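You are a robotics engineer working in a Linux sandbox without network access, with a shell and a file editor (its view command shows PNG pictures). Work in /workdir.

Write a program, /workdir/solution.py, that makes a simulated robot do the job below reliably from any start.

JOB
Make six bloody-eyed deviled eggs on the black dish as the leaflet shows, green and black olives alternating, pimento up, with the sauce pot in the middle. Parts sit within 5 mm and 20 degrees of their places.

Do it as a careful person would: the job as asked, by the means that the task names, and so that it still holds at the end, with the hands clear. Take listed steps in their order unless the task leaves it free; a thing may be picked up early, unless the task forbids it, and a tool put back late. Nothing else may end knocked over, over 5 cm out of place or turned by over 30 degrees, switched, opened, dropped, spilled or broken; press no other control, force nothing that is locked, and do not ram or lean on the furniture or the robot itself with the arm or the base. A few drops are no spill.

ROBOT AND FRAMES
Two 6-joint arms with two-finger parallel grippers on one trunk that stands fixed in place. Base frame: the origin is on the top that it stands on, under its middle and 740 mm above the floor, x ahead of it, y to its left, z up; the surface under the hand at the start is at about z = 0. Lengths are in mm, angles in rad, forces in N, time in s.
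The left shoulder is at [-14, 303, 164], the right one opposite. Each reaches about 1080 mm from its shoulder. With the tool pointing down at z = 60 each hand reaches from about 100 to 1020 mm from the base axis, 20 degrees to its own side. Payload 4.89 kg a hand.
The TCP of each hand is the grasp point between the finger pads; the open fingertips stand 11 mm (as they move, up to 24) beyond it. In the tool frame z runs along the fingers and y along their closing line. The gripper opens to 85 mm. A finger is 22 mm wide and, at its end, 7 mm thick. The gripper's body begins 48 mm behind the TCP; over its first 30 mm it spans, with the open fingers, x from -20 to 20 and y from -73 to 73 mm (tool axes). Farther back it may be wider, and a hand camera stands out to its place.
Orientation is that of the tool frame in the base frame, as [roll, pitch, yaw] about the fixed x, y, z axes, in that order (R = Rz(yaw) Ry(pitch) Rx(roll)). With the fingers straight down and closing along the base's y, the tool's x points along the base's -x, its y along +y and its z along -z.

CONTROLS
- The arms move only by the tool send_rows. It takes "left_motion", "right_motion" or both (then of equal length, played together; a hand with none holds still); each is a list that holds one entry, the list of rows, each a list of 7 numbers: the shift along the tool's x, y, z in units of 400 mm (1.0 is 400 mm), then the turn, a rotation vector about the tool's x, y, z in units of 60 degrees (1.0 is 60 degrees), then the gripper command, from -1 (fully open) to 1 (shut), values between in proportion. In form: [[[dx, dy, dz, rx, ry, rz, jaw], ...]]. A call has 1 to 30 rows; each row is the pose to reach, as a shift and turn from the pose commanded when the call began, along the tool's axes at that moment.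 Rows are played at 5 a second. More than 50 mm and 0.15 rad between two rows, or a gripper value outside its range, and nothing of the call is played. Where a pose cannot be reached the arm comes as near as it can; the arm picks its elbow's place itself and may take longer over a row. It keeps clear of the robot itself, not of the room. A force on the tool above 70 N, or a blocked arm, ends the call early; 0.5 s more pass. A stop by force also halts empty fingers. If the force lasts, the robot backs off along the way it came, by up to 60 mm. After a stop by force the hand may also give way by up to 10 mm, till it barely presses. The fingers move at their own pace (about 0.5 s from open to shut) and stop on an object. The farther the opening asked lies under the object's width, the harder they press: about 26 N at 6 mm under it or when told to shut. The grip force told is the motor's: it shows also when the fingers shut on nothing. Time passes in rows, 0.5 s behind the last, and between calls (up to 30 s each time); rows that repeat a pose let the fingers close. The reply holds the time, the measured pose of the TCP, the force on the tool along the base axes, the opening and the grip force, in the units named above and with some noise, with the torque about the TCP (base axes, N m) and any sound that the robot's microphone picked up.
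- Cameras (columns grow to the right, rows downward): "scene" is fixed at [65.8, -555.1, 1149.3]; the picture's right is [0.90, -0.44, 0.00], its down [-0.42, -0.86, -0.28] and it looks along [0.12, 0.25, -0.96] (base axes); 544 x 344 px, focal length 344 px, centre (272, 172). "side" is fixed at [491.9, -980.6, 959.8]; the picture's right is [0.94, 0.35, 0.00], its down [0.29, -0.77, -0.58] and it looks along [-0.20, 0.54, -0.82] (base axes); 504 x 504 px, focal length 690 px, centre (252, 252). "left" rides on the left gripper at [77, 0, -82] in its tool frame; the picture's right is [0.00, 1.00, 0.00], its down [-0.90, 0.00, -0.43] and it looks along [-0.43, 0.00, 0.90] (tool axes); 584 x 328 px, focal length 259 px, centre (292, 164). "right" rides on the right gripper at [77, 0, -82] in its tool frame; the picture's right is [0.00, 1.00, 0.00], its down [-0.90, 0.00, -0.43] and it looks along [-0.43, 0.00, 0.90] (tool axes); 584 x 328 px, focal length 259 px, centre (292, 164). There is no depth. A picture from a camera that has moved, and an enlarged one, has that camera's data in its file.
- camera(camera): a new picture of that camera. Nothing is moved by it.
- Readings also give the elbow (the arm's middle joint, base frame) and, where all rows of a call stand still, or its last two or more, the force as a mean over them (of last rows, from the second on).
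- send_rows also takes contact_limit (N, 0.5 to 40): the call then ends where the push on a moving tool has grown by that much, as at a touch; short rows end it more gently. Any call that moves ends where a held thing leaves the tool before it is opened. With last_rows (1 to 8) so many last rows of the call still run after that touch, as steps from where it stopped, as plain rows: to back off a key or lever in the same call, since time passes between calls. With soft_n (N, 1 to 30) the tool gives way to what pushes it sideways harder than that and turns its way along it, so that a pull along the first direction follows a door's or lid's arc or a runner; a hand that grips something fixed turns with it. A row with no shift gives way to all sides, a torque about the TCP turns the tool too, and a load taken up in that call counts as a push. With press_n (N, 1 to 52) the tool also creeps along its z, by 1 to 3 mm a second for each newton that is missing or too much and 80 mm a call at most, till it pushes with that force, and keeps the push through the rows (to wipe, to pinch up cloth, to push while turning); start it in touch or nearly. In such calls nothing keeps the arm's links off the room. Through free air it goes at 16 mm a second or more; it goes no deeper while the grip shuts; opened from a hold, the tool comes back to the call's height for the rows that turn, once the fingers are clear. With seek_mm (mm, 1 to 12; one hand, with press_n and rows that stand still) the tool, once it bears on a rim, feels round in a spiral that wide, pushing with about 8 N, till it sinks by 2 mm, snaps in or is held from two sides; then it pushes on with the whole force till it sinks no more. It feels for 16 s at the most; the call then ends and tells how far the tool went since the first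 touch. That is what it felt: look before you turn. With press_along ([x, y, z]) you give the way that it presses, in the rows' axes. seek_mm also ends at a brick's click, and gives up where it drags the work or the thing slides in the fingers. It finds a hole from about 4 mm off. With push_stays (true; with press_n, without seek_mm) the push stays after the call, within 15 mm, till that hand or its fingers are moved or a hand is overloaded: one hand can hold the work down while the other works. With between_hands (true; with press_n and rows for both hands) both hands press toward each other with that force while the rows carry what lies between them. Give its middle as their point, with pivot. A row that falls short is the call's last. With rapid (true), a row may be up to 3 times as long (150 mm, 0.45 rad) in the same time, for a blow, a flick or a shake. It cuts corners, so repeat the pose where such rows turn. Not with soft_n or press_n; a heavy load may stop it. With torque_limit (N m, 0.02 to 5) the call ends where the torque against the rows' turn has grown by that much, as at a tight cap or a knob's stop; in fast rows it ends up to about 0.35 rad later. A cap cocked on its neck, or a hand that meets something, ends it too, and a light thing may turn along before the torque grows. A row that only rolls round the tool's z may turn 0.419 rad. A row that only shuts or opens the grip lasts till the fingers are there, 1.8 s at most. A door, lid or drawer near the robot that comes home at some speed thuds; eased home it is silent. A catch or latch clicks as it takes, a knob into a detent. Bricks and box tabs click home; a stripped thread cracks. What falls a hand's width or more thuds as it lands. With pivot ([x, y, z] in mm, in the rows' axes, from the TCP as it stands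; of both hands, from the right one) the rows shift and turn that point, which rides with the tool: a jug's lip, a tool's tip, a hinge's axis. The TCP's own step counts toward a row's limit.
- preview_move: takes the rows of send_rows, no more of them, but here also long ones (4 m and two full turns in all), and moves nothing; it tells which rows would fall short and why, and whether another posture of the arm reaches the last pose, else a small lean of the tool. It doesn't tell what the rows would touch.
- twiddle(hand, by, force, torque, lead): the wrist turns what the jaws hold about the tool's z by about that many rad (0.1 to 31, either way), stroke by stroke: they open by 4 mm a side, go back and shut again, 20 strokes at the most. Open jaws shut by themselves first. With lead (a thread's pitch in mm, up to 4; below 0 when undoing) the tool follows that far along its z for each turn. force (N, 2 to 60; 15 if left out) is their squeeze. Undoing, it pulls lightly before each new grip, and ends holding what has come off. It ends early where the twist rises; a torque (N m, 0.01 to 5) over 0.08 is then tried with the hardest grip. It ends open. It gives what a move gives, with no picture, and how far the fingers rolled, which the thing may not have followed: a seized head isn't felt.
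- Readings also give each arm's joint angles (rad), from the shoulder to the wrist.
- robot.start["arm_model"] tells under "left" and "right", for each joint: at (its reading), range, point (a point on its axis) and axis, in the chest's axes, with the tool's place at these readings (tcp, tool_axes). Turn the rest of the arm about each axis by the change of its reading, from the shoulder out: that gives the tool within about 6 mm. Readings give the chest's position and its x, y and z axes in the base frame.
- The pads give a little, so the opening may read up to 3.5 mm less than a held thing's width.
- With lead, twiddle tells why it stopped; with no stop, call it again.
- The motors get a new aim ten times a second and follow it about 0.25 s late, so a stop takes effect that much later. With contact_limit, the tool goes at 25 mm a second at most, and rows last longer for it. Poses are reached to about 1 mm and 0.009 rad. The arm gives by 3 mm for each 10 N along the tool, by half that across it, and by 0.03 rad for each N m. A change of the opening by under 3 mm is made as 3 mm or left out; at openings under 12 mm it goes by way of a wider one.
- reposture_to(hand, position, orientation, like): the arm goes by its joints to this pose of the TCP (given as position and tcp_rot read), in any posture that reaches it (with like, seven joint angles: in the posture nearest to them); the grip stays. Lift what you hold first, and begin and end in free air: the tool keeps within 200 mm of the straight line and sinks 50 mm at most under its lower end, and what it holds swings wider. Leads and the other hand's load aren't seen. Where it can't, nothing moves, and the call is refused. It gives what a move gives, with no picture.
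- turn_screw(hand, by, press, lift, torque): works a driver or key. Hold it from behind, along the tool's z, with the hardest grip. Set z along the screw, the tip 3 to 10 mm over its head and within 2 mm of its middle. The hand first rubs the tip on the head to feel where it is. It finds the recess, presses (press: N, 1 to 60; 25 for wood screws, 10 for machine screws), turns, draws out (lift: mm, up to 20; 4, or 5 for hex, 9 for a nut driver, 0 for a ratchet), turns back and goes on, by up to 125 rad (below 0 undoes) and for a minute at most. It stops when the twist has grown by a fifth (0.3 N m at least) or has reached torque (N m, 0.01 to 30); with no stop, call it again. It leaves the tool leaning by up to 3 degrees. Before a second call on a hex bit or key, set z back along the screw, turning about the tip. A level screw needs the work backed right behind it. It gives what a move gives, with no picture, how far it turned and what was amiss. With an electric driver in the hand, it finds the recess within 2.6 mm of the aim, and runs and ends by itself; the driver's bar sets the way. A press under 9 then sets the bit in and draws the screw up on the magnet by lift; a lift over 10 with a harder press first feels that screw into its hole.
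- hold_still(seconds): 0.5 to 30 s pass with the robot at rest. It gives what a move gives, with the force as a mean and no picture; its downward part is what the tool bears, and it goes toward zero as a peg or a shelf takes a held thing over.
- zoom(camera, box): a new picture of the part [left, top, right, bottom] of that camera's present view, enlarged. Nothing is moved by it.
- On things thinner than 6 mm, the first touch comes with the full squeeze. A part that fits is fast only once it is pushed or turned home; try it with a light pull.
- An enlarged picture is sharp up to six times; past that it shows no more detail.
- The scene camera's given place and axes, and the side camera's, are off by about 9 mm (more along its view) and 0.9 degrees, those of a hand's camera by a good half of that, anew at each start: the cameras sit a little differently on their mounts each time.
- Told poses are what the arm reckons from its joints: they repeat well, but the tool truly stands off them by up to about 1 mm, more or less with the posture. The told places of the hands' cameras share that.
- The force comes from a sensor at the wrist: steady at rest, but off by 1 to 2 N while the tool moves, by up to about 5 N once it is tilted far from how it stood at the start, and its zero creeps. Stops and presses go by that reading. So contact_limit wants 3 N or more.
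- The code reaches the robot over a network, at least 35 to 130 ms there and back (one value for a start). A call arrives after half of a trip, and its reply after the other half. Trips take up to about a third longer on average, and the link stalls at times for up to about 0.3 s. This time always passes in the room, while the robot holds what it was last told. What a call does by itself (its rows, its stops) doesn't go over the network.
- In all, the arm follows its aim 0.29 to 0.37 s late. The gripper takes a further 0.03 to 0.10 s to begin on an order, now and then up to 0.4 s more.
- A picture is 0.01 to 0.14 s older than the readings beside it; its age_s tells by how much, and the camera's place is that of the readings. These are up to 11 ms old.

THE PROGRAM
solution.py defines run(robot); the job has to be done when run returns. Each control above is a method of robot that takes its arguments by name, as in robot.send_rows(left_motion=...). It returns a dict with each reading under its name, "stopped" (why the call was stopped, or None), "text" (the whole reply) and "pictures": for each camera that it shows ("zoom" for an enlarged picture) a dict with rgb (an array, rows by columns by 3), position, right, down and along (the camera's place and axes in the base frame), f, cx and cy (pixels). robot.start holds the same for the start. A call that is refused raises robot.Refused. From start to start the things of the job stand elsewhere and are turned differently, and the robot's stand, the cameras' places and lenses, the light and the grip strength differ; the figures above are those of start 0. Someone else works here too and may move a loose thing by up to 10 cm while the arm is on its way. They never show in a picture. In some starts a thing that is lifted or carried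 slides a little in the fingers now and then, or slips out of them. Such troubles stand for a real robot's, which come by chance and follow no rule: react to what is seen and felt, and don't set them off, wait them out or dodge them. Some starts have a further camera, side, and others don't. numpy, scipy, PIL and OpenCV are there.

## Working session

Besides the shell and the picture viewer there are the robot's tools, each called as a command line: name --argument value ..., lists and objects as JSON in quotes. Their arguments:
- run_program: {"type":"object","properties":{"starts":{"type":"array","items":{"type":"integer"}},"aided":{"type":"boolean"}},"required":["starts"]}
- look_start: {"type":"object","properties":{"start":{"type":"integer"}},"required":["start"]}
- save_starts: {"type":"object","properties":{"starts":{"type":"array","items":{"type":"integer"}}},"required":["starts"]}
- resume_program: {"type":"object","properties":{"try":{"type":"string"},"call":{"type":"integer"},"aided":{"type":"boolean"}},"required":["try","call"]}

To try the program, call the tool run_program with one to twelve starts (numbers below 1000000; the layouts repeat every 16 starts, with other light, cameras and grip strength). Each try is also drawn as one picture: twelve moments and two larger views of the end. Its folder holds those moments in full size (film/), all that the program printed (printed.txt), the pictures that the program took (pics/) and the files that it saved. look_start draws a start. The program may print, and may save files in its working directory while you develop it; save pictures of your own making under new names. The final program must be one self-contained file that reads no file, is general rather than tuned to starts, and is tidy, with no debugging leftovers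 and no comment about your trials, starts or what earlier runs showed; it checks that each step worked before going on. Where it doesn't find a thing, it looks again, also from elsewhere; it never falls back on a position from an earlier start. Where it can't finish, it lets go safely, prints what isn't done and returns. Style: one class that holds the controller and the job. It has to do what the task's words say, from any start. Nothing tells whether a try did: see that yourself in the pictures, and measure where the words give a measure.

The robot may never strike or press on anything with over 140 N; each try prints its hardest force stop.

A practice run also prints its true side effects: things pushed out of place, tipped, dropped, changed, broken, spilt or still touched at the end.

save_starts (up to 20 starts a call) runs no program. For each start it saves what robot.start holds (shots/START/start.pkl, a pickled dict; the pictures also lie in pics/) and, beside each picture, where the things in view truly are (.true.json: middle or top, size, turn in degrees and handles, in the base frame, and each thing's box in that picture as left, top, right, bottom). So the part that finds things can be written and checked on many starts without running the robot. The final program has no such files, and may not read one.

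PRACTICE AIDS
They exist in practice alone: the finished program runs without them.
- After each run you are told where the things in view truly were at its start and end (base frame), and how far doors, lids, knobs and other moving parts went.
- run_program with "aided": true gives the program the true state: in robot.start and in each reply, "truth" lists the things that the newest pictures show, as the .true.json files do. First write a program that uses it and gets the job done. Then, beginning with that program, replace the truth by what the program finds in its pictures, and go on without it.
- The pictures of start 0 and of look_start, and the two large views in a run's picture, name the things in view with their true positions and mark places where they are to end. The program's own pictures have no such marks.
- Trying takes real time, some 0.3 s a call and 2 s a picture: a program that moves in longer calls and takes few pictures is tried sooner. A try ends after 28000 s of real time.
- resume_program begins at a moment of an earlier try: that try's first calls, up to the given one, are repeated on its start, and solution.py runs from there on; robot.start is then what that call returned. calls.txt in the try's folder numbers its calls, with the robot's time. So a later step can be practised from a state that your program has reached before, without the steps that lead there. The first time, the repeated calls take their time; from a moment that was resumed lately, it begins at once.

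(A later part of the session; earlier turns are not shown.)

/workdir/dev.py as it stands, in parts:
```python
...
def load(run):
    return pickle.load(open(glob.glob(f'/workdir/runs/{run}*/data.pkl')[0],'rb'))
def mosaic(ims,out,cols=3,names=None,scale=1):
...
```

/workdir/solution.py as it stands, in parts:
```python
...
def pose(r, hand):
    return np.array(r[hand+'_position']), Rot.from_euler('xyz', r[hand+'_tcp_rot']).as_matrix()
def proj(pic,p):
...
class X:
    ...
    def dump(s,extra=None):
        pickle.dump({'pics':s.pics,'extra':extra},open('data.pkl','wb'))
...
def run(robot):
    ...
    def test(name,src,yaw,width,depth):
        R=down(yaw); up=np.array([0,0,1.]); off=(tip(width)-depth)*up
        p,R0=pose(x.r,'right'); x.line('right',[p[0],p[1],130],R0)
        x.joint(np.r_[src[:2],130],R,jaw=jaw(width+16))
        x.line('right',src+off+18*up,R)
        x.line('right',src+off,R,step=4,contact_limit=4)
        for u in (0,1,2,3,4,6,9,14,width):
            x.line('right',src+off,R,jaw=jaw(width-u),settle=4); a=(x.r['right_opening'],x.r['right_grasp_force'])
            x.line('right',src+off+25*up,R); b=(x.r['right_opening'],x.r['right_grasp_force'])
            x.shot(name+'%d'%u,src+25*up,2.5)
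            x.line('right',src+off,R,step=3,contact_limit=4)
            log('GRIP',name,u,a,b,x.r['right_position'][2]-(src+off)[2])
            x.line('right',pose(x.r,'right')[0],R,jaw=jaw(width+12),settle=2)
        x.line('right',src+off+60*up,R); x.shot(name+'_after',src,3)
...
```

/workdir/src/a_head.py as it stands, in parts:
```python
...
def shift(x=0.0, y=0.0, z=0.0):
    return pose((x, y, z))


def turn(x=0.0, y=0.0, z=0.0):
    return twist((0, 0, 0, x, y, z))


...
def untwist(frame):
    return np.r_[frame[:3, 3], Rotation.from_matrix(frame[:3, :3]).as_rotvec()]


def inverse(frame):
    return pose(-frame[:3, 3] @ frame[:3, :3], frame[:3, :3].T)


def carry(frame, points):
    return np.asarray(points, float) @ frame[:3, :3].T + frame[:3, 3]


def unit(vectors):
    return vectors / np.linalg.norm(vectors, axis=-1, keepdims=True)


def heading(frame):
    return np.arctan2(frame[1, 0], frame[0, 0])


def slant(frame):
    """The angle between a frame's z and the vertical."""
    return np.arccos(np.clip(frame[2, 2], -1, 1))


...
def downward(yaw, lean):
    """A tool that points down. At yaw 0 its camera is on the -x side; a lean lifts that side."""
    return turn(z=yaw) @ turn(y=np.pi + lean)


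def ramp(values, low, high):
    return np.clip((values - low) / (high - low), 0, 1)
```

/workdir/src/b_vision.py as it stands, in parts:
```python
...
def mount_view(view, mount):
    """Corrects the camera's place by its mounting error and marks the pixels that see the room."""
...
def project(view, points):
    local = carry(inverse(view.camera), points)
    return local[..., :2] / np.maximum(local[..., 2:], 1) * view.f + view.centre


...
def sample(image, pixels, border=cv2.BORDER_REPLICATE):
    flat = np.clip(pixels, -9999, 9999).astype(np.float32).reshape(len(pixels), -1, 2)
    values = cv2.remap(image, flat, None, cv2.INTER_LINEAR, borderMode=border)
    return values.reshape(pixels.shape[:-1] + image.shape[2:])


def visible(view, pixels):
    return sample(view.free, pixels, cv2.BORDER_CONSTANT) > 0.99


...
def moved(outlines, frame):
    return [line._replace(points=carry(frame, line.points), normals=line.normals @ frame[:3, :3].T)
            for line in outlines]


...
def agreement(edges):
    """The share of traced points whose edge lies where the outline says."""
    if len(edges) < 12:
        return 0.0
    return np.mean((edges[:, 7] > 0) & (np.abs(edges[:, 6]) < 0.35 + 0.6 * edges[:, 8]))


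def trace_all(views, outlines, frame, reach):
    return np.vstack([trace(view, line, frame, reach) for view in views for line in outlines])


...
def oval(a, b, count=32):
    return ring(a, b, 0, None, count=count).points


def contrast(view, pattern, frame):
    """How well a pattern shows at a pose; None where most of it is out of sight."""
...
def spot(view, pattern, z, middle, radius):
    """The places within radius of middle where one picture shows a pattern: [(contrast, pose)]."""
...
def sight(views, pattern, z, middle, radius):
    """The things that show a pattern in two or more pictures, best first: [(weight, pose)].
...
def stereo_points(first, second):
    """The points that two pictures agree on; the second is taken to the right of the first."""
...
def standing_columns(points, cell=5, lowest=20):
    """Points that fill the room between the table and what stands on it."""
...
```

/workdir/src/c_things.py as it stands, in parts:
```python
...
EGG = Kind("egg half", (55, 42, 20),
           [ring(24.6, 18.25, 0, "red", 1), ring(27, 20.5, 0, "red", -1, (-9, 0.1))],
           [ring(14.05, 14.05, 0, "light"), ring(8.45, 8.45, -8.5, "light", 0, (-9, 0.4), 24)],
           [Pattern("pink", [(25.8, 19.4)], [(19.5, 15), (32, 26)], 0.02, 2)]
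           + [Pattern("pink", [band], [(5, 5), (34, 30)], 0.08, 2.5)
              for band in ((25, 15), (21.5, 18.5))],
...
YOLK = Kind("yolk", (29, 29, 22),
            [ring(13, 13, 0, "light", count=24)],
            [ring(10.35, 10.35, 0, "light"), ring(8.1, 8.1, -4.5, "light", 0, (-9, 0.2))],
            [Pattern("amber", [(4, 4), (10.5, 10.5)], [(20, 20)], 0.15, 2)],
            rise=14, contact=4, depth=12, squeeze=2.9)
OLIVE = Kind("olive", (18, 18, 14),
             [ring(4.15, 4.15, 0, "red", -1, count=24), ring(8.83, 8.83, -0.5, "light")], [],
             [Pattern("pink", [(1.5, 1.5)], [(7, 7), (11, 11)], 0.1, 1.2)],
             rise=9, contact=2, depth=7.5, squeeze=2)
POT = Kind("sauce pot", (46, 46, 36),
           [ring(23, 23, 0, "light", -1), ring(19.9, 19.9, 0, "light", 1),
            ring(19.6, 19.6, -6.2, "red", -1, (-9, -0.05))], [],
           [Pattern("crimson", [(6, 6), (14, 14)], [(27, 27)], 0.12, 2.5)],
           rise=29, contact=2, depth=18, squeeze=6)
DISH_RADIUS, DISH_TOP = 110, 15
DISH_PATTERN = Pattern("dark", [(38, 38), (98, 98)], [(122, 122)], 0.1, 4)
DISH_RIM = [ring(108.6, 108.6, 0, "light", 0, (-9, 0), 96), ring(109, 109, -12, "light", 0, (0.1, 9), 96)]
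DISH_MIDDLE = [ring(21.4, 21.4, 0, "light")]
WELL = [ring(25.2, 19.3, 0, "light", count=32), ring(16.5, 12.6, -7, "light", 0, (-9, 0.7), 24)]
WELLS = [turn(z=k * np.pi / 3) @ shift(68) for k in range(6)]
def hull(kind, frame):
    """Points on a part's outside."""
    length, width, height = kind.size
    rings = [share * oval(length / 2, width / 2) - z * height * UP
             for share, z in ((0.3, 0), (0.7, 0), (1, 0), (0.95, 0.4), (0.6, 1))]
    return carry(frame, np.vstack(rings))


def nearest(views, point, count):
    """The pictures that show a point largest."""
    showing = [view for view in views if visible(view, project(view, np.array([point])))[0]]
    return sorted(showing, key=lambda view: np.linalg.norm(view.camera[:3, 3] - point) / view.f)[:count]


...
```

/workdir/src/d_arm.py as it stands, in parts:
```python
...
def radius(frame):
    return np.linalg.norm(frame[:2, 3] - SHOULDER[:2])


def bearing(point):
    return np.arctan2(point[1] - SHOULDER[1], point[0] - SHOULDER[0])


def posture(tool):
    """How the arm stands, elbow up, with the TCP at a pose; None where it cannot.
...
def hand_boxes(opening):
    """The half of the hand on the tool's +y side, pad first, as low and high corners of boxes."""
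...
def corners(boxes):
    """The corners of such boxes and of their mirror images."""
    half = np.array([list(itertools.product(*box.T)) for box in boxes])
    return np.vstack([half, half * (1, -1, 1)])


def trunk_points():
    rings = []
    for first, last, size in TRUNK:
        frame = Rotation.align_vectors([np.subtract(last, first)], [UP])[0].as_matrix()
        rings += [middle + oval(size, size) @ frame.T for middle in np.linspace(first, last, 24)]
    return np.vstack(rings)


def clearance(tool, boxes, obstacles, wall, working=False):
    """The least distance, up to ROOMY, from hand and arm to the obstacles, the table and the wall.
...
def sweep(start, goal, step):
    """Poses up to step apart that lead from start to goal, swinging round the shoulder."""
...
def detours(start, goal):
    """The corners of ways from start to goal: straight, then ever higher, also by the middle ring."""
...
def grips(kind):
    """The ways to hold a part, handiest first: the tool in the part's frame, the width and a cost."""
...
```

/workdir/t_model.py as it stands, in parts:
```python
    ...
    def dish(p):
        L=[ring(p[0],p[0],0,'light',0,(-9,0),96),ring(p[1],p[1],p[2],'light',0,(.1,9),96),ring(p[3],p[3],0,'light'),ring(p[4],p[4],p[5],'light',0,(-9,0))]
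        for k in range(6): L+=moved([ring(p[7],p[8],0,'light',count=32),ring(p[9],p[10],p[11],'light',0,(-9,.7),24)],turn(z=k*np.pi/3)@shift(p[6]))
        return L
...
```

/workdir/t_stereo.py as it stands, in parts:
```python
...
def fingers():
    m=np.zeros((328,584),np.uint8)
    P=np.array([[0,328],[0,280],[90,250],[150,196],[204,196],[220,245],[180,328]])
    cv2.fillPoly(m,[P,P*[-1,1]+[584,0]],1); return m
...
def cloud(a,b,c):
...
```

```bash
cd /workdir && cat > src/e_job.py <<'E'


# ---------------------------------------------------------------------------- the job

HOVER = 45
TABLE_MIDDLE, TABLE_RADIUS = np.array([330.0, -250.0]), 650

# From where the table is surveyed: the TCP, the yaw and the lean.
STATIONS = ([((500, y, 470), 0, 0) for y in (-620, -290, 40)]
            + [((490, 140, 330), 0.2, 0.25), ((510, -130, 330), 0, 0.25), ((510, -400, 330), 0, 0.25),
               ((490, -670, 330), -0.2, 0.25)]
            + [(SHOULDER + (360 * np.cos(a), 360 * np.sin(a), 156), a, 0.5)
               for a in np.radians((-75, -35, 5, 45, 83))]
            + [((250, 150, 330), 0.7, 0.25)])

# From where the camera is calibrated: distance, yaw from the bearing, lean and the aim's side.
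CALIBRATION = [(260, 0, 0.7, 0), (240, -1.2, 0.5, 0.4), (330, -2.2, -0.1, -0.4), (240, 0, 0.3, 0.6),
               (240, 0, 0.3, -0.6), (200, 0, 0.5, 0), (250, 1.2, 0.5, -0.4), (330, 2.2, -0.1, 0.4)]


def leaflet():
    """The places on the dish, in the order in which they are filled: one list for each step."""
    def places(kind, colour, supports):
        return [SimpleNamespace(kind=kind, colour=colour, below=below, part=None,
                                frame=below.frame @ shift(z=kind.rise)) for below in supports]

    hollows = [SimpleNamespace(frame=frame, part=None) for frame in WELLS + [pose()]]
    eggs = places(EGG, "", hollows[:6])
    yolks = places(YOLK, "", eggs)
    return [eggs, yolks, places(OLIVE, "green", yolks[::2]), places(OLIVE, "black", yolks[1::2]),
            places(POT, "", hollows[6:])]


class DeviledEggMaker:
    """Surveys the table, then puts the parts on the dish one by one.

    A step that does not go as planned raises RuntimeError; the job then looks again and goes on.
    """

    def __init__(self, robot):
        self.robot = robot
        self.reading = robot.start
        self.opening = WIDE_OPEN
        first = make_view(robot.start["pictures"]["right"], self.tool(), [])
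        self.camera = inverse(first.tool) @ first.told
        self.focal, self.frame_size = first.f, np.array(first.light.shape[::-1])
        self.mount = pose()
        self.trunk = trunk_points()
        self.cloud = np.zeros((0, 3))
        self.wall = 640
        self.dish = None
        self.steps = leaflet()
        self.places = [place for step in self.steps for place in step]
        self.loose = []
        self.held = None
        self.greenness = 0.55

    # ------------------------------------------------------------------------ moving

    def tool(self, hand="right"):
        return pose(self.reading[hand + "_position"],
                    Rotation.from_euler("xyz", self.reading[hand + "_tcp_rot"]).as_matrix())

    def play(self, path, hand="right", **options):
        """Plays poses as rows, till they end or are stopped."""
        jaw = 1 - 2 * float(self.opening) / WIDE_OPEN
        for first in range(0, len(path), 20):
            back = inverse(self.tool(hand))
            rows = [(untwist(back @ row) / ROW_UNITS).tolist() + [jaw] for row in path[first:first + 20]]
            self.reading = self.robot.send_rows(**{hand + "_motion": [rows]}, **options)
            if self.held and self.reading["right_grasp_force"] < 0.7:
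                self.lose_hold()
            if self.reading["stopped"]:
                return

    def follow(self, path):
        self.play(path + path[-1:])
        miss = untwist(inverse(path[-1]) @ self.tool())
        if np.linalg.norm(miss[:3]) > 4 or np.linalg.norm(miss[3:]) > 0.04:
            raise RuntimeError(f"the hand did not arrive ({self.reading['stopped']})")

    def move(self, goal, step=25):
        self.follow(sweep(self.tool(), goal, step))

    def lower(self, goal, step):
        """Goes to goal, but stops at a touch; gives how far short it stopped."""
        self.play(sweep(self.tool(), goal, step), contact_limit=3.5)
        return np.linalg.norm((goal - self.tool())[:3, 3])

    def set_opening(self, opening):
        self.opening = min(opening, WIDE_OPEN)
        self.play([self.tool()] * 3)

    def parts(self):
        return self.loose + [place.part for place in self.places if place.part]

    def obstacles(self, apart_from=None):
        points = [self.trunk, self.cloud]
        points += [hull(part.kind, part.pose) for part in self.parts() if part is not apart_from]
        if self.dish is not None:
            points += [carry(self.dish, oval(r, r, r)) for r in range(DISH_RADIUS, 0, -12)]
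        return np.vstack(points)

    def boxes(self):
        """The hand as it is now, with what it holds."""
        if not self.held:
            return hand_boxes(self.opening)
        points = hull(self.held.kind, self.held.hold)
        return np.vstack([hand_boxes(self.opening), [(points.min(axis=0), points.max(axis=0))]])

    def travel(self, goal):
        """Goes to goal by the first way that keeps well clear of everything."""
        start, boxes, obstacles = self.tool(), self.boxes(), self.obstacles()
        ends = [(end[:3, 3], clearance(end, boxes, obstacles, self.wall)) for end in (start, goal)]
        for way in detours(start, goal):
            path = []
            for here, there in zip(way, way[1:]):
                if not np.allclose(here, there):
                    path += sweep(here, there, 30 if self.held else 40) + [there]
            if all(clearance(row, boxes, obstacles, self.wall) > min(
                    18, *(room - 2 + 0.1 * np.linalg.norm(row[:3, 3] - end) for end, room in ends))
                   for row in path):
                return self.follow(path[:-1] or [goal])
        raise RuntimeError("there is no clear way")

    def is_free(self, tool, obstacles):
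        return clearance(tool, self.boxes(), obstacles, self.wall) > 15

    def make_room(self):
        """Lifts both hands and takes the left one out of the way."""
        left = self.tool("left")
        stops = [left[:3, 3], (left[0, 3] - 30, left[1, 3], max(left[2, 3], 380)), (400, 520, 420)]
        path = []
        for here, there in zip(stops, stops[1:]):
            count = int(np.linalg.norm(np.subtract(there, here)) / 40) + 2
            path += [pose(point, left[:3, :3]) for point in np.linspace(here, there, count)]
        self.play(path, "left")
        self.move(shift(z=max(380 - self.tool()[2, 3], 0)) @ self.tool(), 40)

    # ------------------------------------------------------------------------ seeing

    def picture(self, point=None, span=None, past_load=True):
        """The right camera's view, or as much of it as shows span mm round a point."""
        tool = self.tool()
        hidden = list(corners(hand_boxes(self.reading["right_opening"])[:3]))
        if self.held and past_load:
            hidden.append(hull(self.held.kind, self.held.hold))
        if point is None:
            picture = self.robot.camera(camera="right")["pictures"]["right"]
        else:
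            x, y, depth = carry(inverse(tool @ self.camera @ self.mount), point)
            size = self.frame_size * np.clip(span * self.focal / depth / self.frame_size[1], 0.25, 1)
            corner = (self.frame_size - size) / 2 + np.array([x, y]) * self.focal / depth
            corner = np.clip(corner, 0, self.frame_size - size)
            box = np.round(np.r_[corner, corner + size]).astype(int).tolist()
            picture = self.robot.zoom(camera="right", box=box)["pictures"]["zoom"]
        return mount_view(make_view(picture, tool, hidden), self.mount)

    def aimed(self, point, distance, yaw, lean, side=0.0):
        """The tool pose from which the camera sees a point clear of the fingers."""
        camera = downward(bearing(point) + yaw, lean) @ self.camera
        ray = camera[:3, :3] @ unit(np.array([side, -0.15, 1]))
        return pose(point - distance * ray, camera[:3, :3]) @ inverse(self.camera)

    def look_round(self, point, distance, count, span):
        """Pictures of a point from count different sides."""
        obstacles, views = self.obstacles(), []
        poses = [self.aimed(point, distance * further, yaw, lean, side) for further, yaw, lean, side
                 in itertools.product((1, 1.3, 1.7), (0, -0.6, 0.6, -1.3, 1.3), (0, 0.2, 0.45, 0.7),
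                                      (0, -0.3, 0.3))]
        while poses and len(views) < count:
            now = self.tool()
            poses.sort(key=lambda tool: 3 * np.linalg.norm((tool @ self.camera)[:3, 3] - point)
                       + 100 * np.linalg.norm(untwist(inverse(now) @ tool)[3:]) + 0.2 * gap(now, tool))
            while poses and not self.is_free(poses[0], obstacles):
                poses.pop(0)
            if poses:
                self.travel(poses[0])
                views.append(self.picture(point, span))
                seen_from = unit(views[-1].camera[:3, 3] - point)
                poses = [tool for tool in poses if unit((tool @ self.camera)[:3, 3] - point) @ seen_from < 0.92]
        if len(views) < 2:
            raise RuntimeError("there is no room to look")
        return views

    def survey(self, offset=(0, 0, 0)):
        """Takes a stereo pair of pictures at each station."""
        self.set_opening(WIDE_OPEN)
        pairs, known = [], self.cloud
        for position, yaw, lean in STATIONS:
            obstacles = self.obstacles()
            for rise in (0, 80, 160):
                tool = shift(z=rise) @ pose(np.add(position, offset)) @ downward(yaw, lean)
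                ends = [tool @ shift(y=-25), tool @ shift(y=25)]
                if all(self.is_free(end, obstacles) for end in ends):
                    self.travel(ends[0])
                    first = self.picture()
                    self.move(ends[1])
                    pairs.append((first, self.picture()))
                    known = np.vstack([known, standing_columns(stereo_points(*pairs[-1]), 10, 150)])
                    self.cloud = known
                    break
        return pairs

    def map_obstacles(self, pairs):
        self.cloud = standing_columns(np.vstack([stereo_points(*pair) for pair in pairs]))
        self.cloud = self.cloud[np.linalg.norm(self.cloud[:, :2] - self.dish[:2, 3], axis=1) > DISH_RADIUS + 8]
        for part in self.parts():
            self.note(part)

    def note(self, part):
        """Takes a part out of the unknown obstacles; the room reaches at least to behind it."""
        beside = np.linalg.norm(self.cloud[:, :2] - part.pose[:2, 3], axis=1) > part.kind.size[0] / 2 + 9
        self.cloud = self.cloud[beside | (self.cloud[:, 2] > part.pose[2, 3] + 40)]
        self.wall = max(self.wall, part.pose[0, 3] + 85)

    def calibrate(self, views):
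        """Finds how the camera sits on its mount, from how yolks and olives look from all sides."""
        things = [(kind, frame) for kind in (YOLK, OLIVE)
                  for _, frame in self.candidates(views, kind, kind.patterns[0], TABLE_MIDDLE, TABLE_RADIUS, 0)[:6]]
        if len(things) < 4:
            raise RuntimeError("the tray is not to be seen")
        middle = np.median([frame[:3, 3] for _, frame in things], axis=0)
        obstacles, close = self.obstacles(), []
        for distance, yaw, lean, side in CALIBRATION:
            tool = self.aimed(middle, distance, yaw, lean, side)
            if self.is_free(tool, obstacles):
                self.travel(tool)
                close.append(self.picture(middle, 200))
        for _ in range(2):
            sightings = []
            for (number, (kind, frame)), view in itertools.product(enumerate(things), close + views[::2]):
                spots = spot(view, kind.patterns[0], kind.size[2] + 4, frame[:2, 3], 18)
                if spots:
                    start = max(spots, key=lambda entry: entry[0])[1]
                    found, agreed = fit([view], kind.rim + kind.hollow, start, (5, 5, 3, 1e-3, 1e-3, 1e-3))
                    if agreed > 0.5:
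                        sightings.append((view, number, project(view, found[:3, 3])))
            if len(sightings) < 25:
                raise RuntimeError("too little is seen to calibrate the camera")
            self.mount, miss = solve_mount(sightings, [frame[:3, 3] for _, frame in things])
            for view in close + views:
                mount_view(view, self.mount)
        if miss > 0.6:
            raise RuntimeError("the camera's calibration is unsure")
        return close

    def candidates(self, views, kind, pattern, middle, reach, least=0.38):
        """What shows a pattern and has a kind's outlines, and is not known yet; likeliest first."""
        height = kind.size[2]
        known = [part.pose for part in self.parts() if part.kind is kind]
        found = []
        for _, frame in sight(views, pattern, height + 3, middle, reach):
            levels = [contrast(view, pattern, frame) for view in views]
            level = np.median([value for value in levels if value is not None] or [0])
            if level > 0.8 * pattern.least and all(gap(frame, other) > 0.7 * kind.size[1] for other in known):
                found.append((level, frame))
        ranked = []
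        for level, frame in sorted(found, key=lambda entry: -entry[0])[:14]:
            on_dish = self.dish is not None and gap(frame, self.dish) < DISH_RADIUS
            frame[2, 3] = np.clip(frame[2, 3], height, height + (42 if on_dish else 9))
            enough = 0 if pattern is kind.patterns[0] else 0.55
            frame, agreed = measure(nearest(views, frame[:3, 3], 5), kind, frame, enough)
            if agreed >= least:
                ranked.append((agreed + 0.7 * level, frame))
        return sorted(ranked, key=lambda entry: -entry[0])

    def missing(self, kind):
        accounted = self.parts() + [self.held] * bool(self.held)
        return sum(place.kind is kind for place in self.places) - sum(part.kind is kind for part in accounted)

    def discover(self, views, middle, reach):
        """Adds the parts that the pictures show and that are not accounted for."""
        for kind in (EGG, YOLK, OLIVE, POT):
            for pattern in kind.patterns:
                wanted = self.missing(kind)
                if wanted > 0:
                    for _, frame in self.candidates(views, kind, pattern, middle, reach)[:wanted]:
                        part = SimpleNamespace(kind=kind, pose=frame, colour="", views=[])
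                        if kind is OLIVE:
                            part.tint = tint(nearest(views, frame[:3, 3], 8), frame)
                        self.loose.append(part)
                        self.note(part)
        olives = [part for part in self.parts() if part.kind is OLIVE]
        if len(olives) == 6 and not any(part.colour for part in olives):
            self.greenness = np.median([part.tint for part in olives])
        for part in olives:
            part.colour = part.colour or ("green" if part.tint > self.greenness else "black")

    def dish_outlines(self):
        """What is to be seen of the dish and the egg halves in it."""
        outlines = DISH_RIM + ([] if self.steps[-1][0].part else DISH_MIDDLE)
        for place in self.steps[0]:
            outlines = outlines + (moved(EGG.rim, place.part.seat) if place.part
                                   else moved(WELL, place.below.frame))
        return outlines

    def set_dish(self, frame):
        self.dish = frame
        for place in self.places:
            if place.part:
                place.part.pose = frame @ place.part.seat

    def find_dish(self, views, middle, reach):
        """Finds the dish in pictures, then measures it from close by."""
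        outlines, slack = self.dish_outlines(), (8, 8, 1, 1e-3, 1e-3, 0.1)
        former = 0 if self.dish is None else heading(self.dish)
        for _, frame in sight(views, DISH_PATTERN, DISH_TOP, middle, reach)[:3]:
            frame = shift(*frame[:2, 3], DISH_TOP)
            frame, _ = fit(nearest(views, frame[:3, 3], 5), DISH_RIM, frame, slack, (16, 12, 8, 5, 3, 2))
            close = self.look_round(frame[:3, 3], 270, 2, 260)
            frame, _ = fit(close, DISH_RIM, frame, slack, (8, 5, 3, 2))
            yaw = max(np.radians(np.arange(-180, 180, 2)), key=lambda yaw: agreement(
                trace_all(close, outlines[2:], frame @ turn(z=former + yaw), 2)) - 0.03 * abs(yaw))
            frame, agreed = fit(close, outlines, frame @ turn(z=former + yaw), slack)
            if agreed > 0.5:
                return self.set_dish(frame)
        raise RuntimeError("the dish is not to be seen")

    def take_stock(self, offset=(0, 0, 0)):
        """Finds the dish, the loose parts and the obstacles all over the table."""
        pairs = self.survey(offset)
        views = [view for pair in pairs for view in pair]
        if self.dish is None:
            views = views + self.calibrate(views)
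        self.find_dish(views, TABLE_MIDDLE, TABLE_RADIUS)
        self.loose = []
        self.discover(views, TABLE_MIDDLE, TABLE_RADIUS)
        self.map_obstacles(pairs)

    def search(self, frame):
        """Looks for missing parts round where one was last."""
        point = np.r_[frame[:2, 3], 20]
        self.discover(self.look_round(point, 300, 3, 400), point[:2], 220)

    def examine(self, part):
        """Measures a loose part from close by."""
        kind = part.kind
        part.views = self.look_round(part.pose[:3, 3], 175, 2, kind.size[0] + 45)
        frame, agreed = measure(part.views, kind, part.pose, 0.75)
        if agreed < 0.6:
            self.lose_sight(part)
        part.pose = levelled(kind, frame)

    def lose_sight(self, part):
        self.loose.remove(part)
        self.search(part.pose)
        raise RuntimeError(f"the {part.kind.name} was not where it had been")

    def lose_hold(self):
        part, self.held = self.held, None
        self.clue = self.tool()
        raise RuntimeError(f"the {part.kind.name} slipped out")

    # ------------------------------------------------------------------------ planning

    def burden(self, tool, opening, obstacles):
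        """How awkward it is to work at a pose; infinite where it is not possible."""
        arm = posture(tool)
        if arm is None or posture(shift(z=HOVER) @ tool) is None:
            return np.inf
        room = clearance(tool, hand_boxes(opening), obstacles, self.wall, working=True)
        if room < 2.5:
            return np.inf
        return 0.12 * abs(arm.roll + 0.4) + 2 * ramp(-room, -12, -2) ** 2 + 0.3 * ramp(-arm.spare, -0.05, 0)

    def best_setting(self, kind, seat, held_by, width, obstacles):
        """How best to turn a part on its seat, with the tool at held_by: the burden and the angle."""
        angles = (0, np.pi) if kind is EGG else np.radians(np.arange(0, 360, 15))
        return min((self.burden(seat @ turn(z=angle) @ held_by, width + 8, obstacles), angle) for angle in angles)

    def best_grip(self, part, seat):
        """The grip that suits both taking a part and setting it on a seat: its cost and itself."""
        obstacles = self.obstacles(apart_from=part)
        settings, best = {}, (np.inf, None)
        for grip in grips(part.kind):
            if grip.cost >= best[0]:
                break
            if grip.family not in settings:
                settings[grip.family] = self.best_setting(part.kind, seat, grip.tool, grip.width, obstacles)[0]
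            cost = grip.cost + settings[grip.family]
            if cost < best[0]:
                cost += self.burden(part.pose @ grip.tool, grip.width + 11, obstacles)
                best = min(best, (cost, grip), key=lambda entry: entry[0])
        return best

    def choose(self, place):
        """The loose part for a place: one that lies on the dish, else a handy one near the arm."""
        fitting = [part for part in self.loose if part.kind is place.kind and part.colour == place.colour]
        fitting.sort(key=lambda part: radius(part.pose))
        stray = [part for part in fitting if gap(part.pose, self.dish) < DISH_RADIUS]
        if stray or place.kind is not EGG:
            return (stray + fitting + [None])[0]
        return min(fitting, key=lambda part: self.best_grip(part, self.dish @ place.frame)[0], default=None)

    # ------------------------------------------------------------------------ handling

    def pick(self, part, grip):
        kind = part.kind
        self.opening = grip.width + 11
        tool = part.pose @ grip.tool
        away = unit(UP - tool[:3, 1] * tool[2, 1])
        self.travel(pose(HOVER * away) @ tool)
        view = self.picture(part.pose[:3, 3], kind.size[0] + 30)
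        outlines = kind.rim + kind.hollow
        frame, _ = fit(part.views + [view], outlines, part.pose, (2, 2, 2, 0.05, 0.05, 0.1), (2, 1.2, 1))
        if agreement(trace_all([view], outlines, frame, 1.5)) < 0.4:
            self.lose_sight(part)
        part.pose = levelled(kind, frame)
        tool = part.pose @ grip.tool
        self.move(pose((kind.depth + 7) * away) @ tool)
        if self.lower(tool, 3.5) > 3:
            raise RuntimeError(f"the fingers met something at the {kind.name}")
        self.squeeze(kind, grip.width)
        self.loose.remove(part)
        part.hold, part.width = inverse(self.tool()) @ part.pose, grip.width
        part.hold[1, 3] = 0
        self.held = part
        self.move(shift(z=HOVER) @ self.tool(), 15)

    def squeeze(self, kind, width):
        """Shuts the fingers no harder than it takes to hold soft food."""
        for more in (0, 0.7, 1.4, 2.1):
            self.set_opening(width - kind.squeeze - more)
            if self.reading["right_grasp_force"] > 2.5:
                return
            self.set_opening(width + 4)
        raise RuntimeError(f"the fingers found no {kind.name}")

    def check_hold(self):
        """Measures how the part lies between the fingers."""
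        part, tool = self.held, self.tool()
        kind, expected = part.kind, tool @ part.hold
        view = self.picture(expected[:3, 3], kind.size[0] + 25, past_load=False)
        frame, agreed = fit([view], kind.rim + kind.hollow, expected, (2, 2, 2, 0.1, 0.1, 0.1), (5, 4, 3, 2, 1.2, 1))
        if agreed > 0.5:
            part.hold = inverse(tool) @ frame

    def check_seat(self, place):
        """Measures the dish and the hollow that the part is to go into; gives the part's pose there."""
        view = self.picture()
        frame, agreed = fit([view], self.dish_outlines(), self.dish, (3, 3, 0.3, 1e-3, 1e-3, 0.05))
        if agreed < 0.4:
            self.find_dish(self.look_round(self.dish[:3, 3], 380, 2, 500), self.dish[:2, 3], 200)
            return None
        self.set_dish(frame)
        support, seat = place.below.part, self.dish @ place.frame
        if support:
            kind = support.kind
            frame, agreed = fit([view], kind.rim + kind.hollow, support.pose, (2, 2, 0.3, 0.02, 0.02, 0.05))
            if agreed < 0.5:
                raise RuntimeError(f"the {kind.name} on the dish does not look right")
            seat[:2, 3] = frame[:2, 3]
        return seat

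    def set_down(self, place):
        part, seat = self.held, None
        for _ in range(3):
            aim = self.dish @ place.frame
            burden, angle = self.best_setting(part.kind, aim, inverse(part.hold), part.width, self.obstacles())
            if burden == np.inf:
                break
            tool = aim @ turn(z=angle) @ inverse(part.hold)
            self.travel(self.before(tool))
            self.check_hold()
            seat = self.check_seat(place)
            if seat is not None:
                break
        if seat is None:
            raise RuntimeError(f"the {part.kind.name} cannot be brought to its place")
        tool = seat @ turn(z=angle) @ inverse(part.hold)
        self.move(shift(z=30) @ tool)
        self.release_at(tool)

    def before(self, tool):
        """A pose over a working pose, from which the camera sees past the held part."""
        obstacles, behind = self.obstacles(), unit(tool[:3, 0] * (1, 1, 0))
        for back, rise in ((32, HOVER), (32, 70), (15, 70), (15, 110), (0, 110)):
            over = pose(rise * UP - back * behind) @ tool
            if self.is_free(over, obstacles):
                return over
        return shift(z=HOVER) @ tool

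    def release_at(self, tool):
        part = self.held
        self.move(shift(z=13) @ tool)
        self.lower(shift(z=0.5) @ tool, 1.6)
        part.pose, self.held = self.tool() @ part.hold, None
        self.loose.append(part)
        self.set_opening(part.width + 8)
        self.move(shift(z=70) @ self.tool())

    def sits(self, place, frame):
        """Whether a part at a pose is well within what its place allows."""
        error = inverse(self.dish @ place.frame) @ frame
        askew = abs(np.sin(heading(error))) if place.kind is EGG else 0
        return np.linalg.norm(error[:3, 3]) < 3.5 and np.hypot(slant(error), askew) < 0.22

    def confirm(self, place, part):
        """Books a part as done if it sits in its place; if not, it stays loose."""
        kind = part.kind
        view = self.picture(part.pose[:3, 3], kind.size[0] + 40)
        frame, agreed = fit([view], kind.rim + kind.hollow, part.pose, (3, 3, 1, 0.1, 0.1, 0.1))
        part.pose = frame
        if agreed < 0.65 or not self.sits(place, frame):
            self.examine(part)
            if not self.sits(place, part.pose):
                raise RuntimeError(f"the {kind.name} does not sit right")
        self.loose.remove(part)
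        part.seat, place.part = inverse(self.dish) @ part.pose, part

    def fill(self, place):
        part = self.choose(place)
        if part is None:
            self.take_stock((-30, 40, 20))
            raise RuntimeError(f"a {place.kind.name} was missing")
        self.examine(part)
        _, grip = self.best_grip(part, self.dish @ place.frame)
        if grip is None:
            raise RuntimeError(f"the {part.kind.name} cannot be gripped")
        self.pick(part, grip)
        self.set_down(place)
        self.confirm(place, part)

    def next_place(self):
        """The empty place of the earliest step that is nearest to the arm."""
        for step in self.steps:
            empty = [place for place in step if not place.part]
            if empty:
                return min(empty, key=lambda place: radius(self.dish @ place.frame))
        return None

    def recover(self):
        """Empties the hand and lifts it."""
        if self.held:
            tool = self.held.pose @ inverse(self.held.hold)
            self.travel(shift(z=HOVER) @ tool)
            self.release_at(tool)
        if self.tool()[2, 3] < 100:
            self.set_opening(self.opening + 8)
            self.move(shift(z=60) @ self.tool())
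        if getattr(self, "clue", None) is not None:
            clue, self.clue = self.clue, None
            self.search(clue)

    def make(self):
        self.make_room()
        setbacks, troubled = 0, False
        while setbacks < 8:
            try:
                if troubled:
                    troubled = False
                    self.recover()
                if self.dish is None:
                    self.take_stock()
                place = self.next_place()
                if place is None:
                    break
                self.fill(place)
            except (RuntimeError, self.robot.Refused) as trouble:
                print("Setback:", trouble)
                setbacks, troubled = setbacks + 1, True
        self.move(shift(z=100) @ self.tool())
        for place in self.places:
            if not place.part:
                print(f"Not done: a {place.colour} {place.kind.name} is not in its place")


def run(robot):
    DeviledEggMaker(robot).make()
E
cat >> src/c_things.py <<'E'


def levelled(kind, frame):
    """The pose without a slant that is too small to be told from none."""
    if slant(frame) * kind.size[0] < 3.6:
        return pose(frame[:3, 3]) @ turn(z=heading(frame))
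    return frame


def tint(views, frame):
    """How yellow the flesh round an olive's pimento is."""
    flesh = carry(frame, oval(6.5, 6.5))
    return np.median([np.median(sample(view.yellow, project(view, flesh))) for view in views] or [0])
E
cat > src/z_dev.py <<'E'


# ---- development logging (not part of the final program)
import time as _time, pickle as _pickle, traceback as _tb
np.set_printoptions(precision=2, suppress=True, linewidth=220)
_LOG = open("log.txt", "w"); _PICS = []; _ME = []
def _log(*a): print("[%5.1f]" % (_ME[0].reading["time"] if _ME else 0), *a, file=_LOG, flush=True)
def _p(T): return "(%.1f %.1f %.1f | yaw %.0f tilt %.1f)" % (*T[:3, 3], np.degrees(heading(T)), np.degrees(slant(T)))
def _t(T): return "(%.1f %.1f %.1f | yaw %.0f tilt %.0f)" % (*T[:3, 3], np.degrees(np.arctan2(-T[0, 1], T[1, 1])), 180 - np.degrees(slant(T)))
def _truth(kind, T):
    L = [t for t in (_ME[0].truth or []) if kind.name.split()[-1] in t["name"]]
    if not L: return ""
    c = carry(T, [0, 0, -kind.size[2] / 2]); t = min(L, key=lambda t: np.linalg.norm(c - t["centre"]))
    d = c - t["centre"]
    return "  TRUE err %s yaw %s tilt %s %s" % (np.round(d, 1), t["yaw"], t["tilt"], t["name"][:5]) if np.linalg.norm(d) < 25 else "  TRUE ?"
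def _wrap(name, after=None, before=None):
    inner = getattr(DeviledEggMaker, name, None)
    if inner is None: return
    def outer(self, *a, **k):
        if before: before(self, *a, **k)
        r = inner(self, *a, **k)
        if after: after(self, r, *a, **k)
        return r
    setattr(DeviledEggMaker, name, outer)
_fit, _FITS = fit, []
def fit(*a, **k):
    r = _fit(*a, **k); _FITS.append(r); del _FITS[:-30]; return r
_measure = measure
def measure(*a, **k):
    r = _measure(*a, **k); _FITS.append(r); return r
_solve = solve_mount
def solve_mount(s, p):
    r = _solve(s, p); _log("mount", len(s), untwist(r[0]) * [1, 1, 1, 57.3, 57.3, 57.3], "miss %.2f" % r[1]); return r
_make_view = make_view
def make_view(picture, tool, hidden):
    if _ME:
        _PICS.append(dict(picture, tool=tool, hidden=hidden, time=_ME[0].reading["time"], mount=_ME[0].mount, by=[f.name for f in _tb.extract_stack() if f.name not in ("outer", "picture", "make_view")][-2:]))
    return _make_view(picture, tool, hidden)
def print(*a, _print=print, **k):
    if "file" not in k:
        _log("!!", *a, "pic", len(_PICS)); _tb.print_exc(limit=-3, file=_LOG) if str(a[0]).startswith("Setback") and 0 else None
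    _print(*a, **k)
def _after_play(s, r, path, *a, **k):
    s.truth = s.reading.get("truth") or s.truth
    if s.reading["stopped"] and not k: _log("  stopped:", s.reading["stopped"], _t(s.tool()))
    for line in s.reading["text"].splitlines():
        if any(w in line for w in ("sound", "heard", "thud", "click", "slid")): _log("  text:", line)
_wrap("play", _after_play)
def _parts(s, *a, **k):
    for p in s.loose: _log("   loose", p.kind.name, p.colour, _p(p.pose), "%.2f" % getattr(p, "tint", 0), _truth(p.kind, p.pose))
_wrap("take_stock", lambda s, r, *a, **k: (_parts(s), _log("cloud", len(s.cloud), "wall", s.wall, "cpu %.0f" % _time.process_time())))
_wrap("search", lambda s, r, *a, **k: _log("searched", _t(a[0]), "missing", [s.missing(k) for k in (EGG, YOLK, OLIVE, POT)], "last", [(p.kind.name, p.colour, _p(p.pose)) for p in s.loose[-1:]], "pic", len(_PICS)))
_wrap("find_dish", lambda s, r, *a, **k: _log("dish", _p(s.dish), "%.2f" % _FITS[-1][1], [(t["centre"], t["yaw"]) for t in s.truth or [] if "dish" in t["name"]]))
_wrap("examine", lambda s, r, p: _log("examine", p.kind.name, p.colour, _p(_FITS[-1][0]), "%.2f" % _FITS[-1][1], _truth(p.kind, p.pose), "pic", len(_PICS)))
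_wrap("lose_sight", None, lambda s, p: _log("  lose_sight", _p(_FITS[-1][0]), "%.2f" % _FITS[-1][1], _truth(p.kind, p.pose), "pic", len(_PICS)))
_wrap("lose_hold", None, lambda s: _log("  lose_hold", _t(s.tool()), s.reading["stopped"], s.reading["right_opening"], s.reading["right_grasp_force"]))
_wrap("pick", None, lambda s, p, g: _log("  grip", _t(p.pose @ g.tool), "w %.1f cost %.2f" % (g.width, g.cost), np.degrees(g.family[0]).round(), g.family[1]))
_wrap("lower", lambda s, r, *a, **k: _log("  lower short %.1f" % r, "STOP" if s.reading["stopped"] else "", _t(s.tool()), s.reading["right_opening"], s.reading["right_grasp_force"]) if s.reading["stopped"] or s.held else None)
_wrap("squeeze", lambda s, r, *a, **k: _log("  squeeze %.1f" % s.opening, s.reading["right_opening"], s.reading["right_grasp_force"], "last fit %.2f" % _FITS[-1][1]))
def _before_hold(s): s._h = s.held.hold.copy()
_wrap("check_hold", lambda s, r: _log("  hold %.2f" % _FITS[-1][1], untwist(pose(rotation=s._h[:3, :3]) @ inverse(s._h) @ inverse(s.tool()) @ _FITS[-1][0] @ pose(rotation=s._h[:3, :3].T)) * [1, 1, 1, 57.3, 57.3, 57.3], _truth(s.held.kind, s.tool() @ s.held.hold), "pic", len(_PICS)), _before_hold)
_wrap("check_seat", lambda s, r, pl: _log("  seat", r is not None and _p(r), ["%.2f" % f[1] for f in _FITS[-2:]], "dish", _p(s.dish)))
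_wrap("confirm", lambda s, r, pl, p: _log("  DONE %.2f" % _FITS[-1][1], _p(inverse(pl.frame) @ p.seat), _truth(p.kind, p.pose), "pic", len(_PICS)))
def run(robot):
    job = DeviledEggMaker(robot); job.truth = robot.start.get("truth"); _ME.append(job)
    try: job.make()
    except Exception: _tb.print_exc(file=_LOG); _LOG.flush(); raise
    finally:
        _log("END cpu %.0f" % _time.process_time())
        _pickle.dump(dict(pics=_PICS, cloud=job.cloud, dish=job.dish), open("data.pkl", "wb"))
E
cat > build.sh <<'E'
#!/bin/bash
cd /workdir; cat src/[a-e]_*.py > solution.py
[ "$1" = final ] || cat src/z_dev.py >> solution.py
python3 -m py_compile solution.py && wc -l solution.py
E
chmod +x build.sh; ./build.sh; python3 -m pyflakes solution.py 2>&1 | head
```

```text
1249 solution.py
python3.13: No module named pyflakes
```

run_program --starts '[0]' --aided true

```text
start 0: the program ran to its end; ended at 145 s after 70 calls; force stops 0; side effects: none; picture: runs/010_start0/film.png
truly, at the start (base frame, mm): deviled egg dish middle [373.0, -308.0, 8.0], turned -91.0 degrees; yolk ball middle [215.0, -488.0, 15.0], turned -86.0 degrees; green olive middle [321.0, -487.0, 11.0], turned -86.0 degrees; dyed egg half middle [100.0, -88.0, 10.0], turned 77.0 degrees; yolk ball middle [219.0, -550.0, 15.0], turned -86.0 degrees; black olive middle [325.0, -543.0, 11.0], turned -86.0 degrees; dyed egg half middle [232.0, -134.0, 19.0], turned 114.0 degrees; yolk ball middle [223.0, -612.0, 15.0], turned -86.0 degrees; green olive middle [375.0, -596.0, 11.0], turned -86.0 degrees; dyed egg half middle [319.0, -127.0, 19.0], turned 124.0 degrees; yolk ball middle [273.0, -484.0, 15.0], turned -86.0 degrees; black olive middle [329.0, -599.0, 11.0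], turned -86.0 degrees; dyed egg half middle [528.0, -71.0, 10.0], turned -88.0 degrees; yolk ball middle [277.0, -546.0, 15.0], turned -86.0 degrees; green olive middle [371.0, -540.0, 11.0], turned -86.0 degrees; dyed egg half middle [406.0, -99.0, 19.0], turned 134.0 degrees
truly, at the end (base frame, mm): deviled egg dish middle [373.0, -308.0, 8.0], turned -91.0 degrees; dyed egg half middle [109.0, -264.0, 10.0], turned -135.0 degrees; yolk ball middle [215.0, -488.0, 15.0], turned -86.0 degrees; green olive middle [321.0, -487.0, 11.0], turned -86.0 degrees; dyed egg half middle [100.0, -88.0, 10.0], turned 77.0 degrees; yolk ball middle [219.0, -550.0, 15.0], turned -86.0 degrees; black olive middle [325.0, -543.0, 11.0], turned -86.0 degrees; dyed egg half middle [232.0, -134.0, 19.0], turned 114.0 degrees; yolk ball middle [223.0, -612.0, 15.0], turned -86.0 degrees; green olive middle [375.0, -596.0, 11.0], turned -86.0 degrees; dyed egg half middle [319.0, -127.0, 19.0], turned 124.0 degrees; yolk ball middle [273.0, -484.0, 15.0], turned -86.0 degrees; black olive middle [329.0, -599.0, 11.0], turned -86.0 degrees; dyed egg half middle [528.0, -71.0, 10.0], turned -88.0 degrees; yolk ball middle [277.0, -546.0, 15.0], turned -86.0 degrees; green olive middle [371.0, -540.0, 11.0], turned -86.0 degrees
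Setback: there is no clear way
Setback: there is no clear way
Setback: there is no clear way
Setback: there is no clear way
Setback: there is no clear way
Setback: there is no clear way
Setback: there is no clear way
Setback: there is no clear way
Not done: a  egg half is not in its place
Not done: a  egg half is not in its place
Not done: a  egg half is not in its place
Not done: a  egg half is not in its place
Not done: a  egg half is not in its place
Not done: a  egg half is not in its place
Not done: a  yolk is not in its place
Not done: a  yolk is not in its place
Not done: a  yolk is not in its place
Not done: a  yolk is not in its place
Not done: a  yolk is not in its place
Not done: a  yolk is not in its place
Not done: a green olive is not in its place
Not done: a green olive is not in its place
Not done: a green olive is not in its place
Not done: a black olive is not in its place
Not done: a black olive is not in its place
Not done: a black olive is not in its place
Not done: a  sauce pot is not in its place
```

```bash
cd /workdir && cat runs/010_start0/log.txt | head -40; tail -12 runs/010_start0/calls.txt | cut -c1-200; wc -l src/*
```

```text
[ 92.9] mount 118 [ 2.3   0.89  0.92  0.54  0.18 -0.2 ] miss 0.23
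[ 92.9] mount 118 [ 2.3   0.91  0.98  0.54  0.18 -0.21] miss 0.24
[107.2] dish (373.4 -307.2 14.9 | yaw 29 tilt 0.1) 0.96 [([373.0, -308.0, 8.0], -91.0)]
[107.2]    loose egg half  (406.9 -98.5 28.9 | yaw 139 tilt 3.4) 0.00   TRUE ?
[107.2]    loose egg half  (319.8 -126.7 28.9 | yaw 134 tilt 2.5) 0.00   TRUE err [ 0.4  0.3 -0.1] yaw 124.0 tilt 0 dyed 
[107.2]    loose egg half  (232.3 -133.8 28.1 | yaw 98 tilt 1.7) 0.00   TRUE err [ 0.   0.1 -0.9] yaw 114.0 tilt 0 dyed 
[107.2]    loose egg half  (100.0 -88.0 20.4 | yaw 98 tilt 4.9) 0.00   TRUE err [ 0.5 -0.6  0.4] yaw 77.0 tilt 0 dyed 
[107.2]    loose egg half  (109.2 -263.9 19.6 | yaw 28 tilt 6.1) 0.00   TRUE err [ 1.1 -0.4 -0.3] yaw -135.0 tilt 0 dyed 
[107.2]    loose egg half  (530.3 -71.6 18.1 | yaw 112 tilt 5.5) 0.00   TRUE err [ 1.5 -0.2 -1.8] yaw -88.0 tilt 0 dyed 
[107.2]    loose yolk  (282.5 -607.8 25.4 | yaw -0 tilt 0.7) 0.00   TRUE ?
[107.2]    loose yolk  (278.2 -546.0 25.6 | yaw 0 tilt 1.0) 0.00   TRUE err [ 1.   0.  -0.4] yaw -86.0 tilt 0 yolk 
[107.2]    loose yolk  (220.2 -550.0 25.5 | yaw 0 tilt 0.9) 0.00   TRUE err [ 1.   0.  -0.5] yaw -86.0 tilt 0 yolk 
[107.2]    loose yolk  (224.6 -611.9 25.4 | yaw -0 tilt 0.8) 0.00   TRUE err [ 1.4  0.1 -0.6] yaw -86.0 tilt 0 yolk 
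[107.2]    loose yolk  (215.8 -488.1 25.5 | yaw 0 tilt 0.8) 0.00   TRUE err [ 0.7  0.  -0.5] yaw -86.0 tilt 0 yolk 
[107.2]    loose yolk  (273.8 -484.1 25.8 | yaw 0 tilt 1.1) 0.00   TRUE err [ 0.7 -0.  -0.2] yaw -86.0 tilt 0 yolk 
[107.2]    loose olive green (322.0 -486.7 17.9 | yaw 0 tilt 2.2) 1.08   TRUE err [ 1.2  0.2 -0.1] yaw -86.0 tilt 0 green
[107.2]    loose olive green (371.8 -539.4 18.2 | yaw -0 tilt 3.2) 0.96   TRUE err [0.9 0.9 0.2] yaw -86.0 tilt 0 green
[107.2]    loose olive green (375.7 -595.2 18.0 | yaw 0 tilt 1.0) 0.66   TRUE err [ 0.6  0.8 -0. ] yaw -86.0 tilt 0 green
[107.2]    loose olive black (329.8 -598.2 18.2 | yaw 0 tilt 8.7) 0.25   TRUE err [ 1.3 -0.1  0.2] yaw -86.0 tilt 0 black
[107.2]    loose olive black (325.6 -542.4 17.9 | yaw -0 tilt 6.1) 0.21   TRUE err [ 1.3  0.8 -0.1] yaw -86.0 tilt 0 black
[107.2]    loose olive black (367.9 -483.3 17.9 | yaw -0 tilt 6.4) 0.20   TRUE ?
[107.2]    loose sauce pot  (465.0 -474.0 36.1 | yaw -0 tilt 0.2) 0.00 
[107.2] cloud 45516 wall 640 cpu 41
[131.0] !! Setback: there is no clear way pic 31
[134.1] !! Setback: there is no clear way pic 31
[134.1] !! Setback: there is no clear way pic 31
[134.1] !! Setback: there is no clear way pic 31
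[134.1] !! Setback: there is no clear way pic 31
[134.1] !! Setback: there is no clear way pic 31
[134.1] !! Setback: there is no clear way pic 31
[134.1] !! Setback: there is no clear way pic 31
[144.6] !! Not done: a  egg half is not in its place pic 31
[144.6] !! Not done: a  egg half is not in its place pic 31
[144.6] !! Not done: a  egg half is not in its place pic 31
[144.6] !! Not done: a  egg half is not in its place pic 31
[144.6] !! Not done: a  egg half is not in its place pic 31
[144.6] !! Not done: a  egg half is not in its place pic 31
[144.6] !! Not done: a  yolk is not in its place pic 31
[144.6] !! Not done: a  yolk is not in its place pic 31
[144.6] !! Not done: a  yolk is not in its place pic 31
59 89.5 s zoom
60 92.9 s send_rows
61 93.0 s zoom
62 105.4 s send_rows
63 105.5 s zoom
64 107.2 s send_rows
65 107.3 s zoom
66 131.0 s send_rows
67 131.0 s zoom
68 132.5 s send_rows
69 134.1 s send_rows
70 144.6 s send_rows
   80 src/a_head.py
  287 src/b_vision.py
   76 src/c_things.py
  166 src/d_arm.py
  570 src/e_job.py
   70 src/z_dev.py
 1249 total
```

```bash
cd /workdir && cat > lib.py <<'E'
import glob,pickle,time,sys
for f in sorted(glob.glob('/workdir/src/[a-e]_*.py')): exec(compile(open(f).read(),f,'exec'))
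from dev import mosaic
np.set_printoptions(precision=2,suppress=True,linewidth=200)
def data(run): return pickle.load(open(f'/workdir/runs/{run}/data.pkl','rb'))
def view(D,i):
    p=D['pics'][i]; return mount_view(make_view(p,p['tool'],p['hidden']),D['pics'][-1]['mount'])
def P(T): return "(%.1f %.1f %.1f | yaw %.1f tilt %.1f)" % (*T[:3, 3], np.degrees(heading(T)), np.degrees(slant(T)))
def heightmap(cloud):
    H=np.full((200,280),0.); i=((cloud[:,0]+150)/5).round().astype(int); j=((cloud[:,1]+950)/5).round().astype(int); ok=(i>=0)&(i<200)&(j>=0)&(j<280)
    np.maximum.at(H,(i[ok],j[ok]),cloud[ok,2])
    im=cv2.applyColorMap((np.sqrt(np.clip(H,0,400)/400)*255).astype(np.uint8),cv2.COLORMAP_TURBO)[...,::-1].copy(); im[H<=0]=0
    im[10::20,::2]=60; im[::2,10::20]=60
    return cv2.resize(im,None,fx=2,fy=2,interpolation=0)[::-1,::-1]
def draw(v,lines,T,gain=1):
    im=np.clip(v.rgb*float(gain),0,255).astype(np.uint8)
    for l in lines:
        for u in project(v,carry(T,l.points)): cv2.circle(im,tuple(np.round(u*16).astype(int)),12,(0,255,255),-1,cv2.LINE_AA,4)
    return im
E
python3 - <<'E'
from lib import *
D=data('010_start0'); print([(i,p['by'][-1]) for i,p in enumerate(D['pics'])][-8:])
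v=view(D,30); T=shift(319.8,-126.7,28.9)
for k,(x,y,z,yaw) in enumerate([(406,-99,29,134),(319,-127,29,124),(232,-134,29,114),(100,-88,20,77),(109,-264,20,45),(528,-71,20,92)]):
    if visible(v,project(v,np.array([[x,y,z]])))[0]:
        T=shift(x,y,z)@turn(z=np.radians(yaw+20))
        for it in range(5):
            T,a=fit([v],EGG.rim+EGG.hollow,T,(6,6,6,.3,.3,.5)); print(yaw,P(T),a)
mosaic([heightmap(D['cloud']),v.rgb],'view/a.png',2)
E
```

```text
[(23, 'calibrate'), (24, 'calibrate'), (25, 'calibrate'), (26, 'calibrate'), (27, 'calibrate'), (28, 'look_round'), (29, 'look_round'), (30, 'look_round')]
124 (319.0 -126.8 29.4 | yaw 124.2 tilt 0.8) 0.9318181818181818
124 (319.0 -126.8 29.4 | yaw 124.0 tilt 0.7) 0.9431818181818182
124 (319.0 -126.8 29.4 | yaw 124.1 tilt 0.7) 0.9431818181818182
124 (319.0 -126.8 29.4 | yaw 124.1 tilt 0.7) 0.9431818181818182
124 (319.0 -126.8 29.4 | yaw 124.1 tilt 0.7) 0.9431818181818182
114 (232.1 -133.7 29.2 | yaw 114.2 tilt 0.8) 0.9545454545454546
114 (232.1 -133.7 29.2 | yaw 114.0 tilt 0.8) 0.961038961038961
114 (232.1 -133.7 29.2 | yaw 114.0 tilt 0.8) 0.961038961038961
114 (232.1 -133.7 29.2 | yaw 114.0 tilt 0.8) 0.961038961038961
114 (232.1 -133.7 29.2 | yaw 114.0 tilt 0.8) 0.961038961038961
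```

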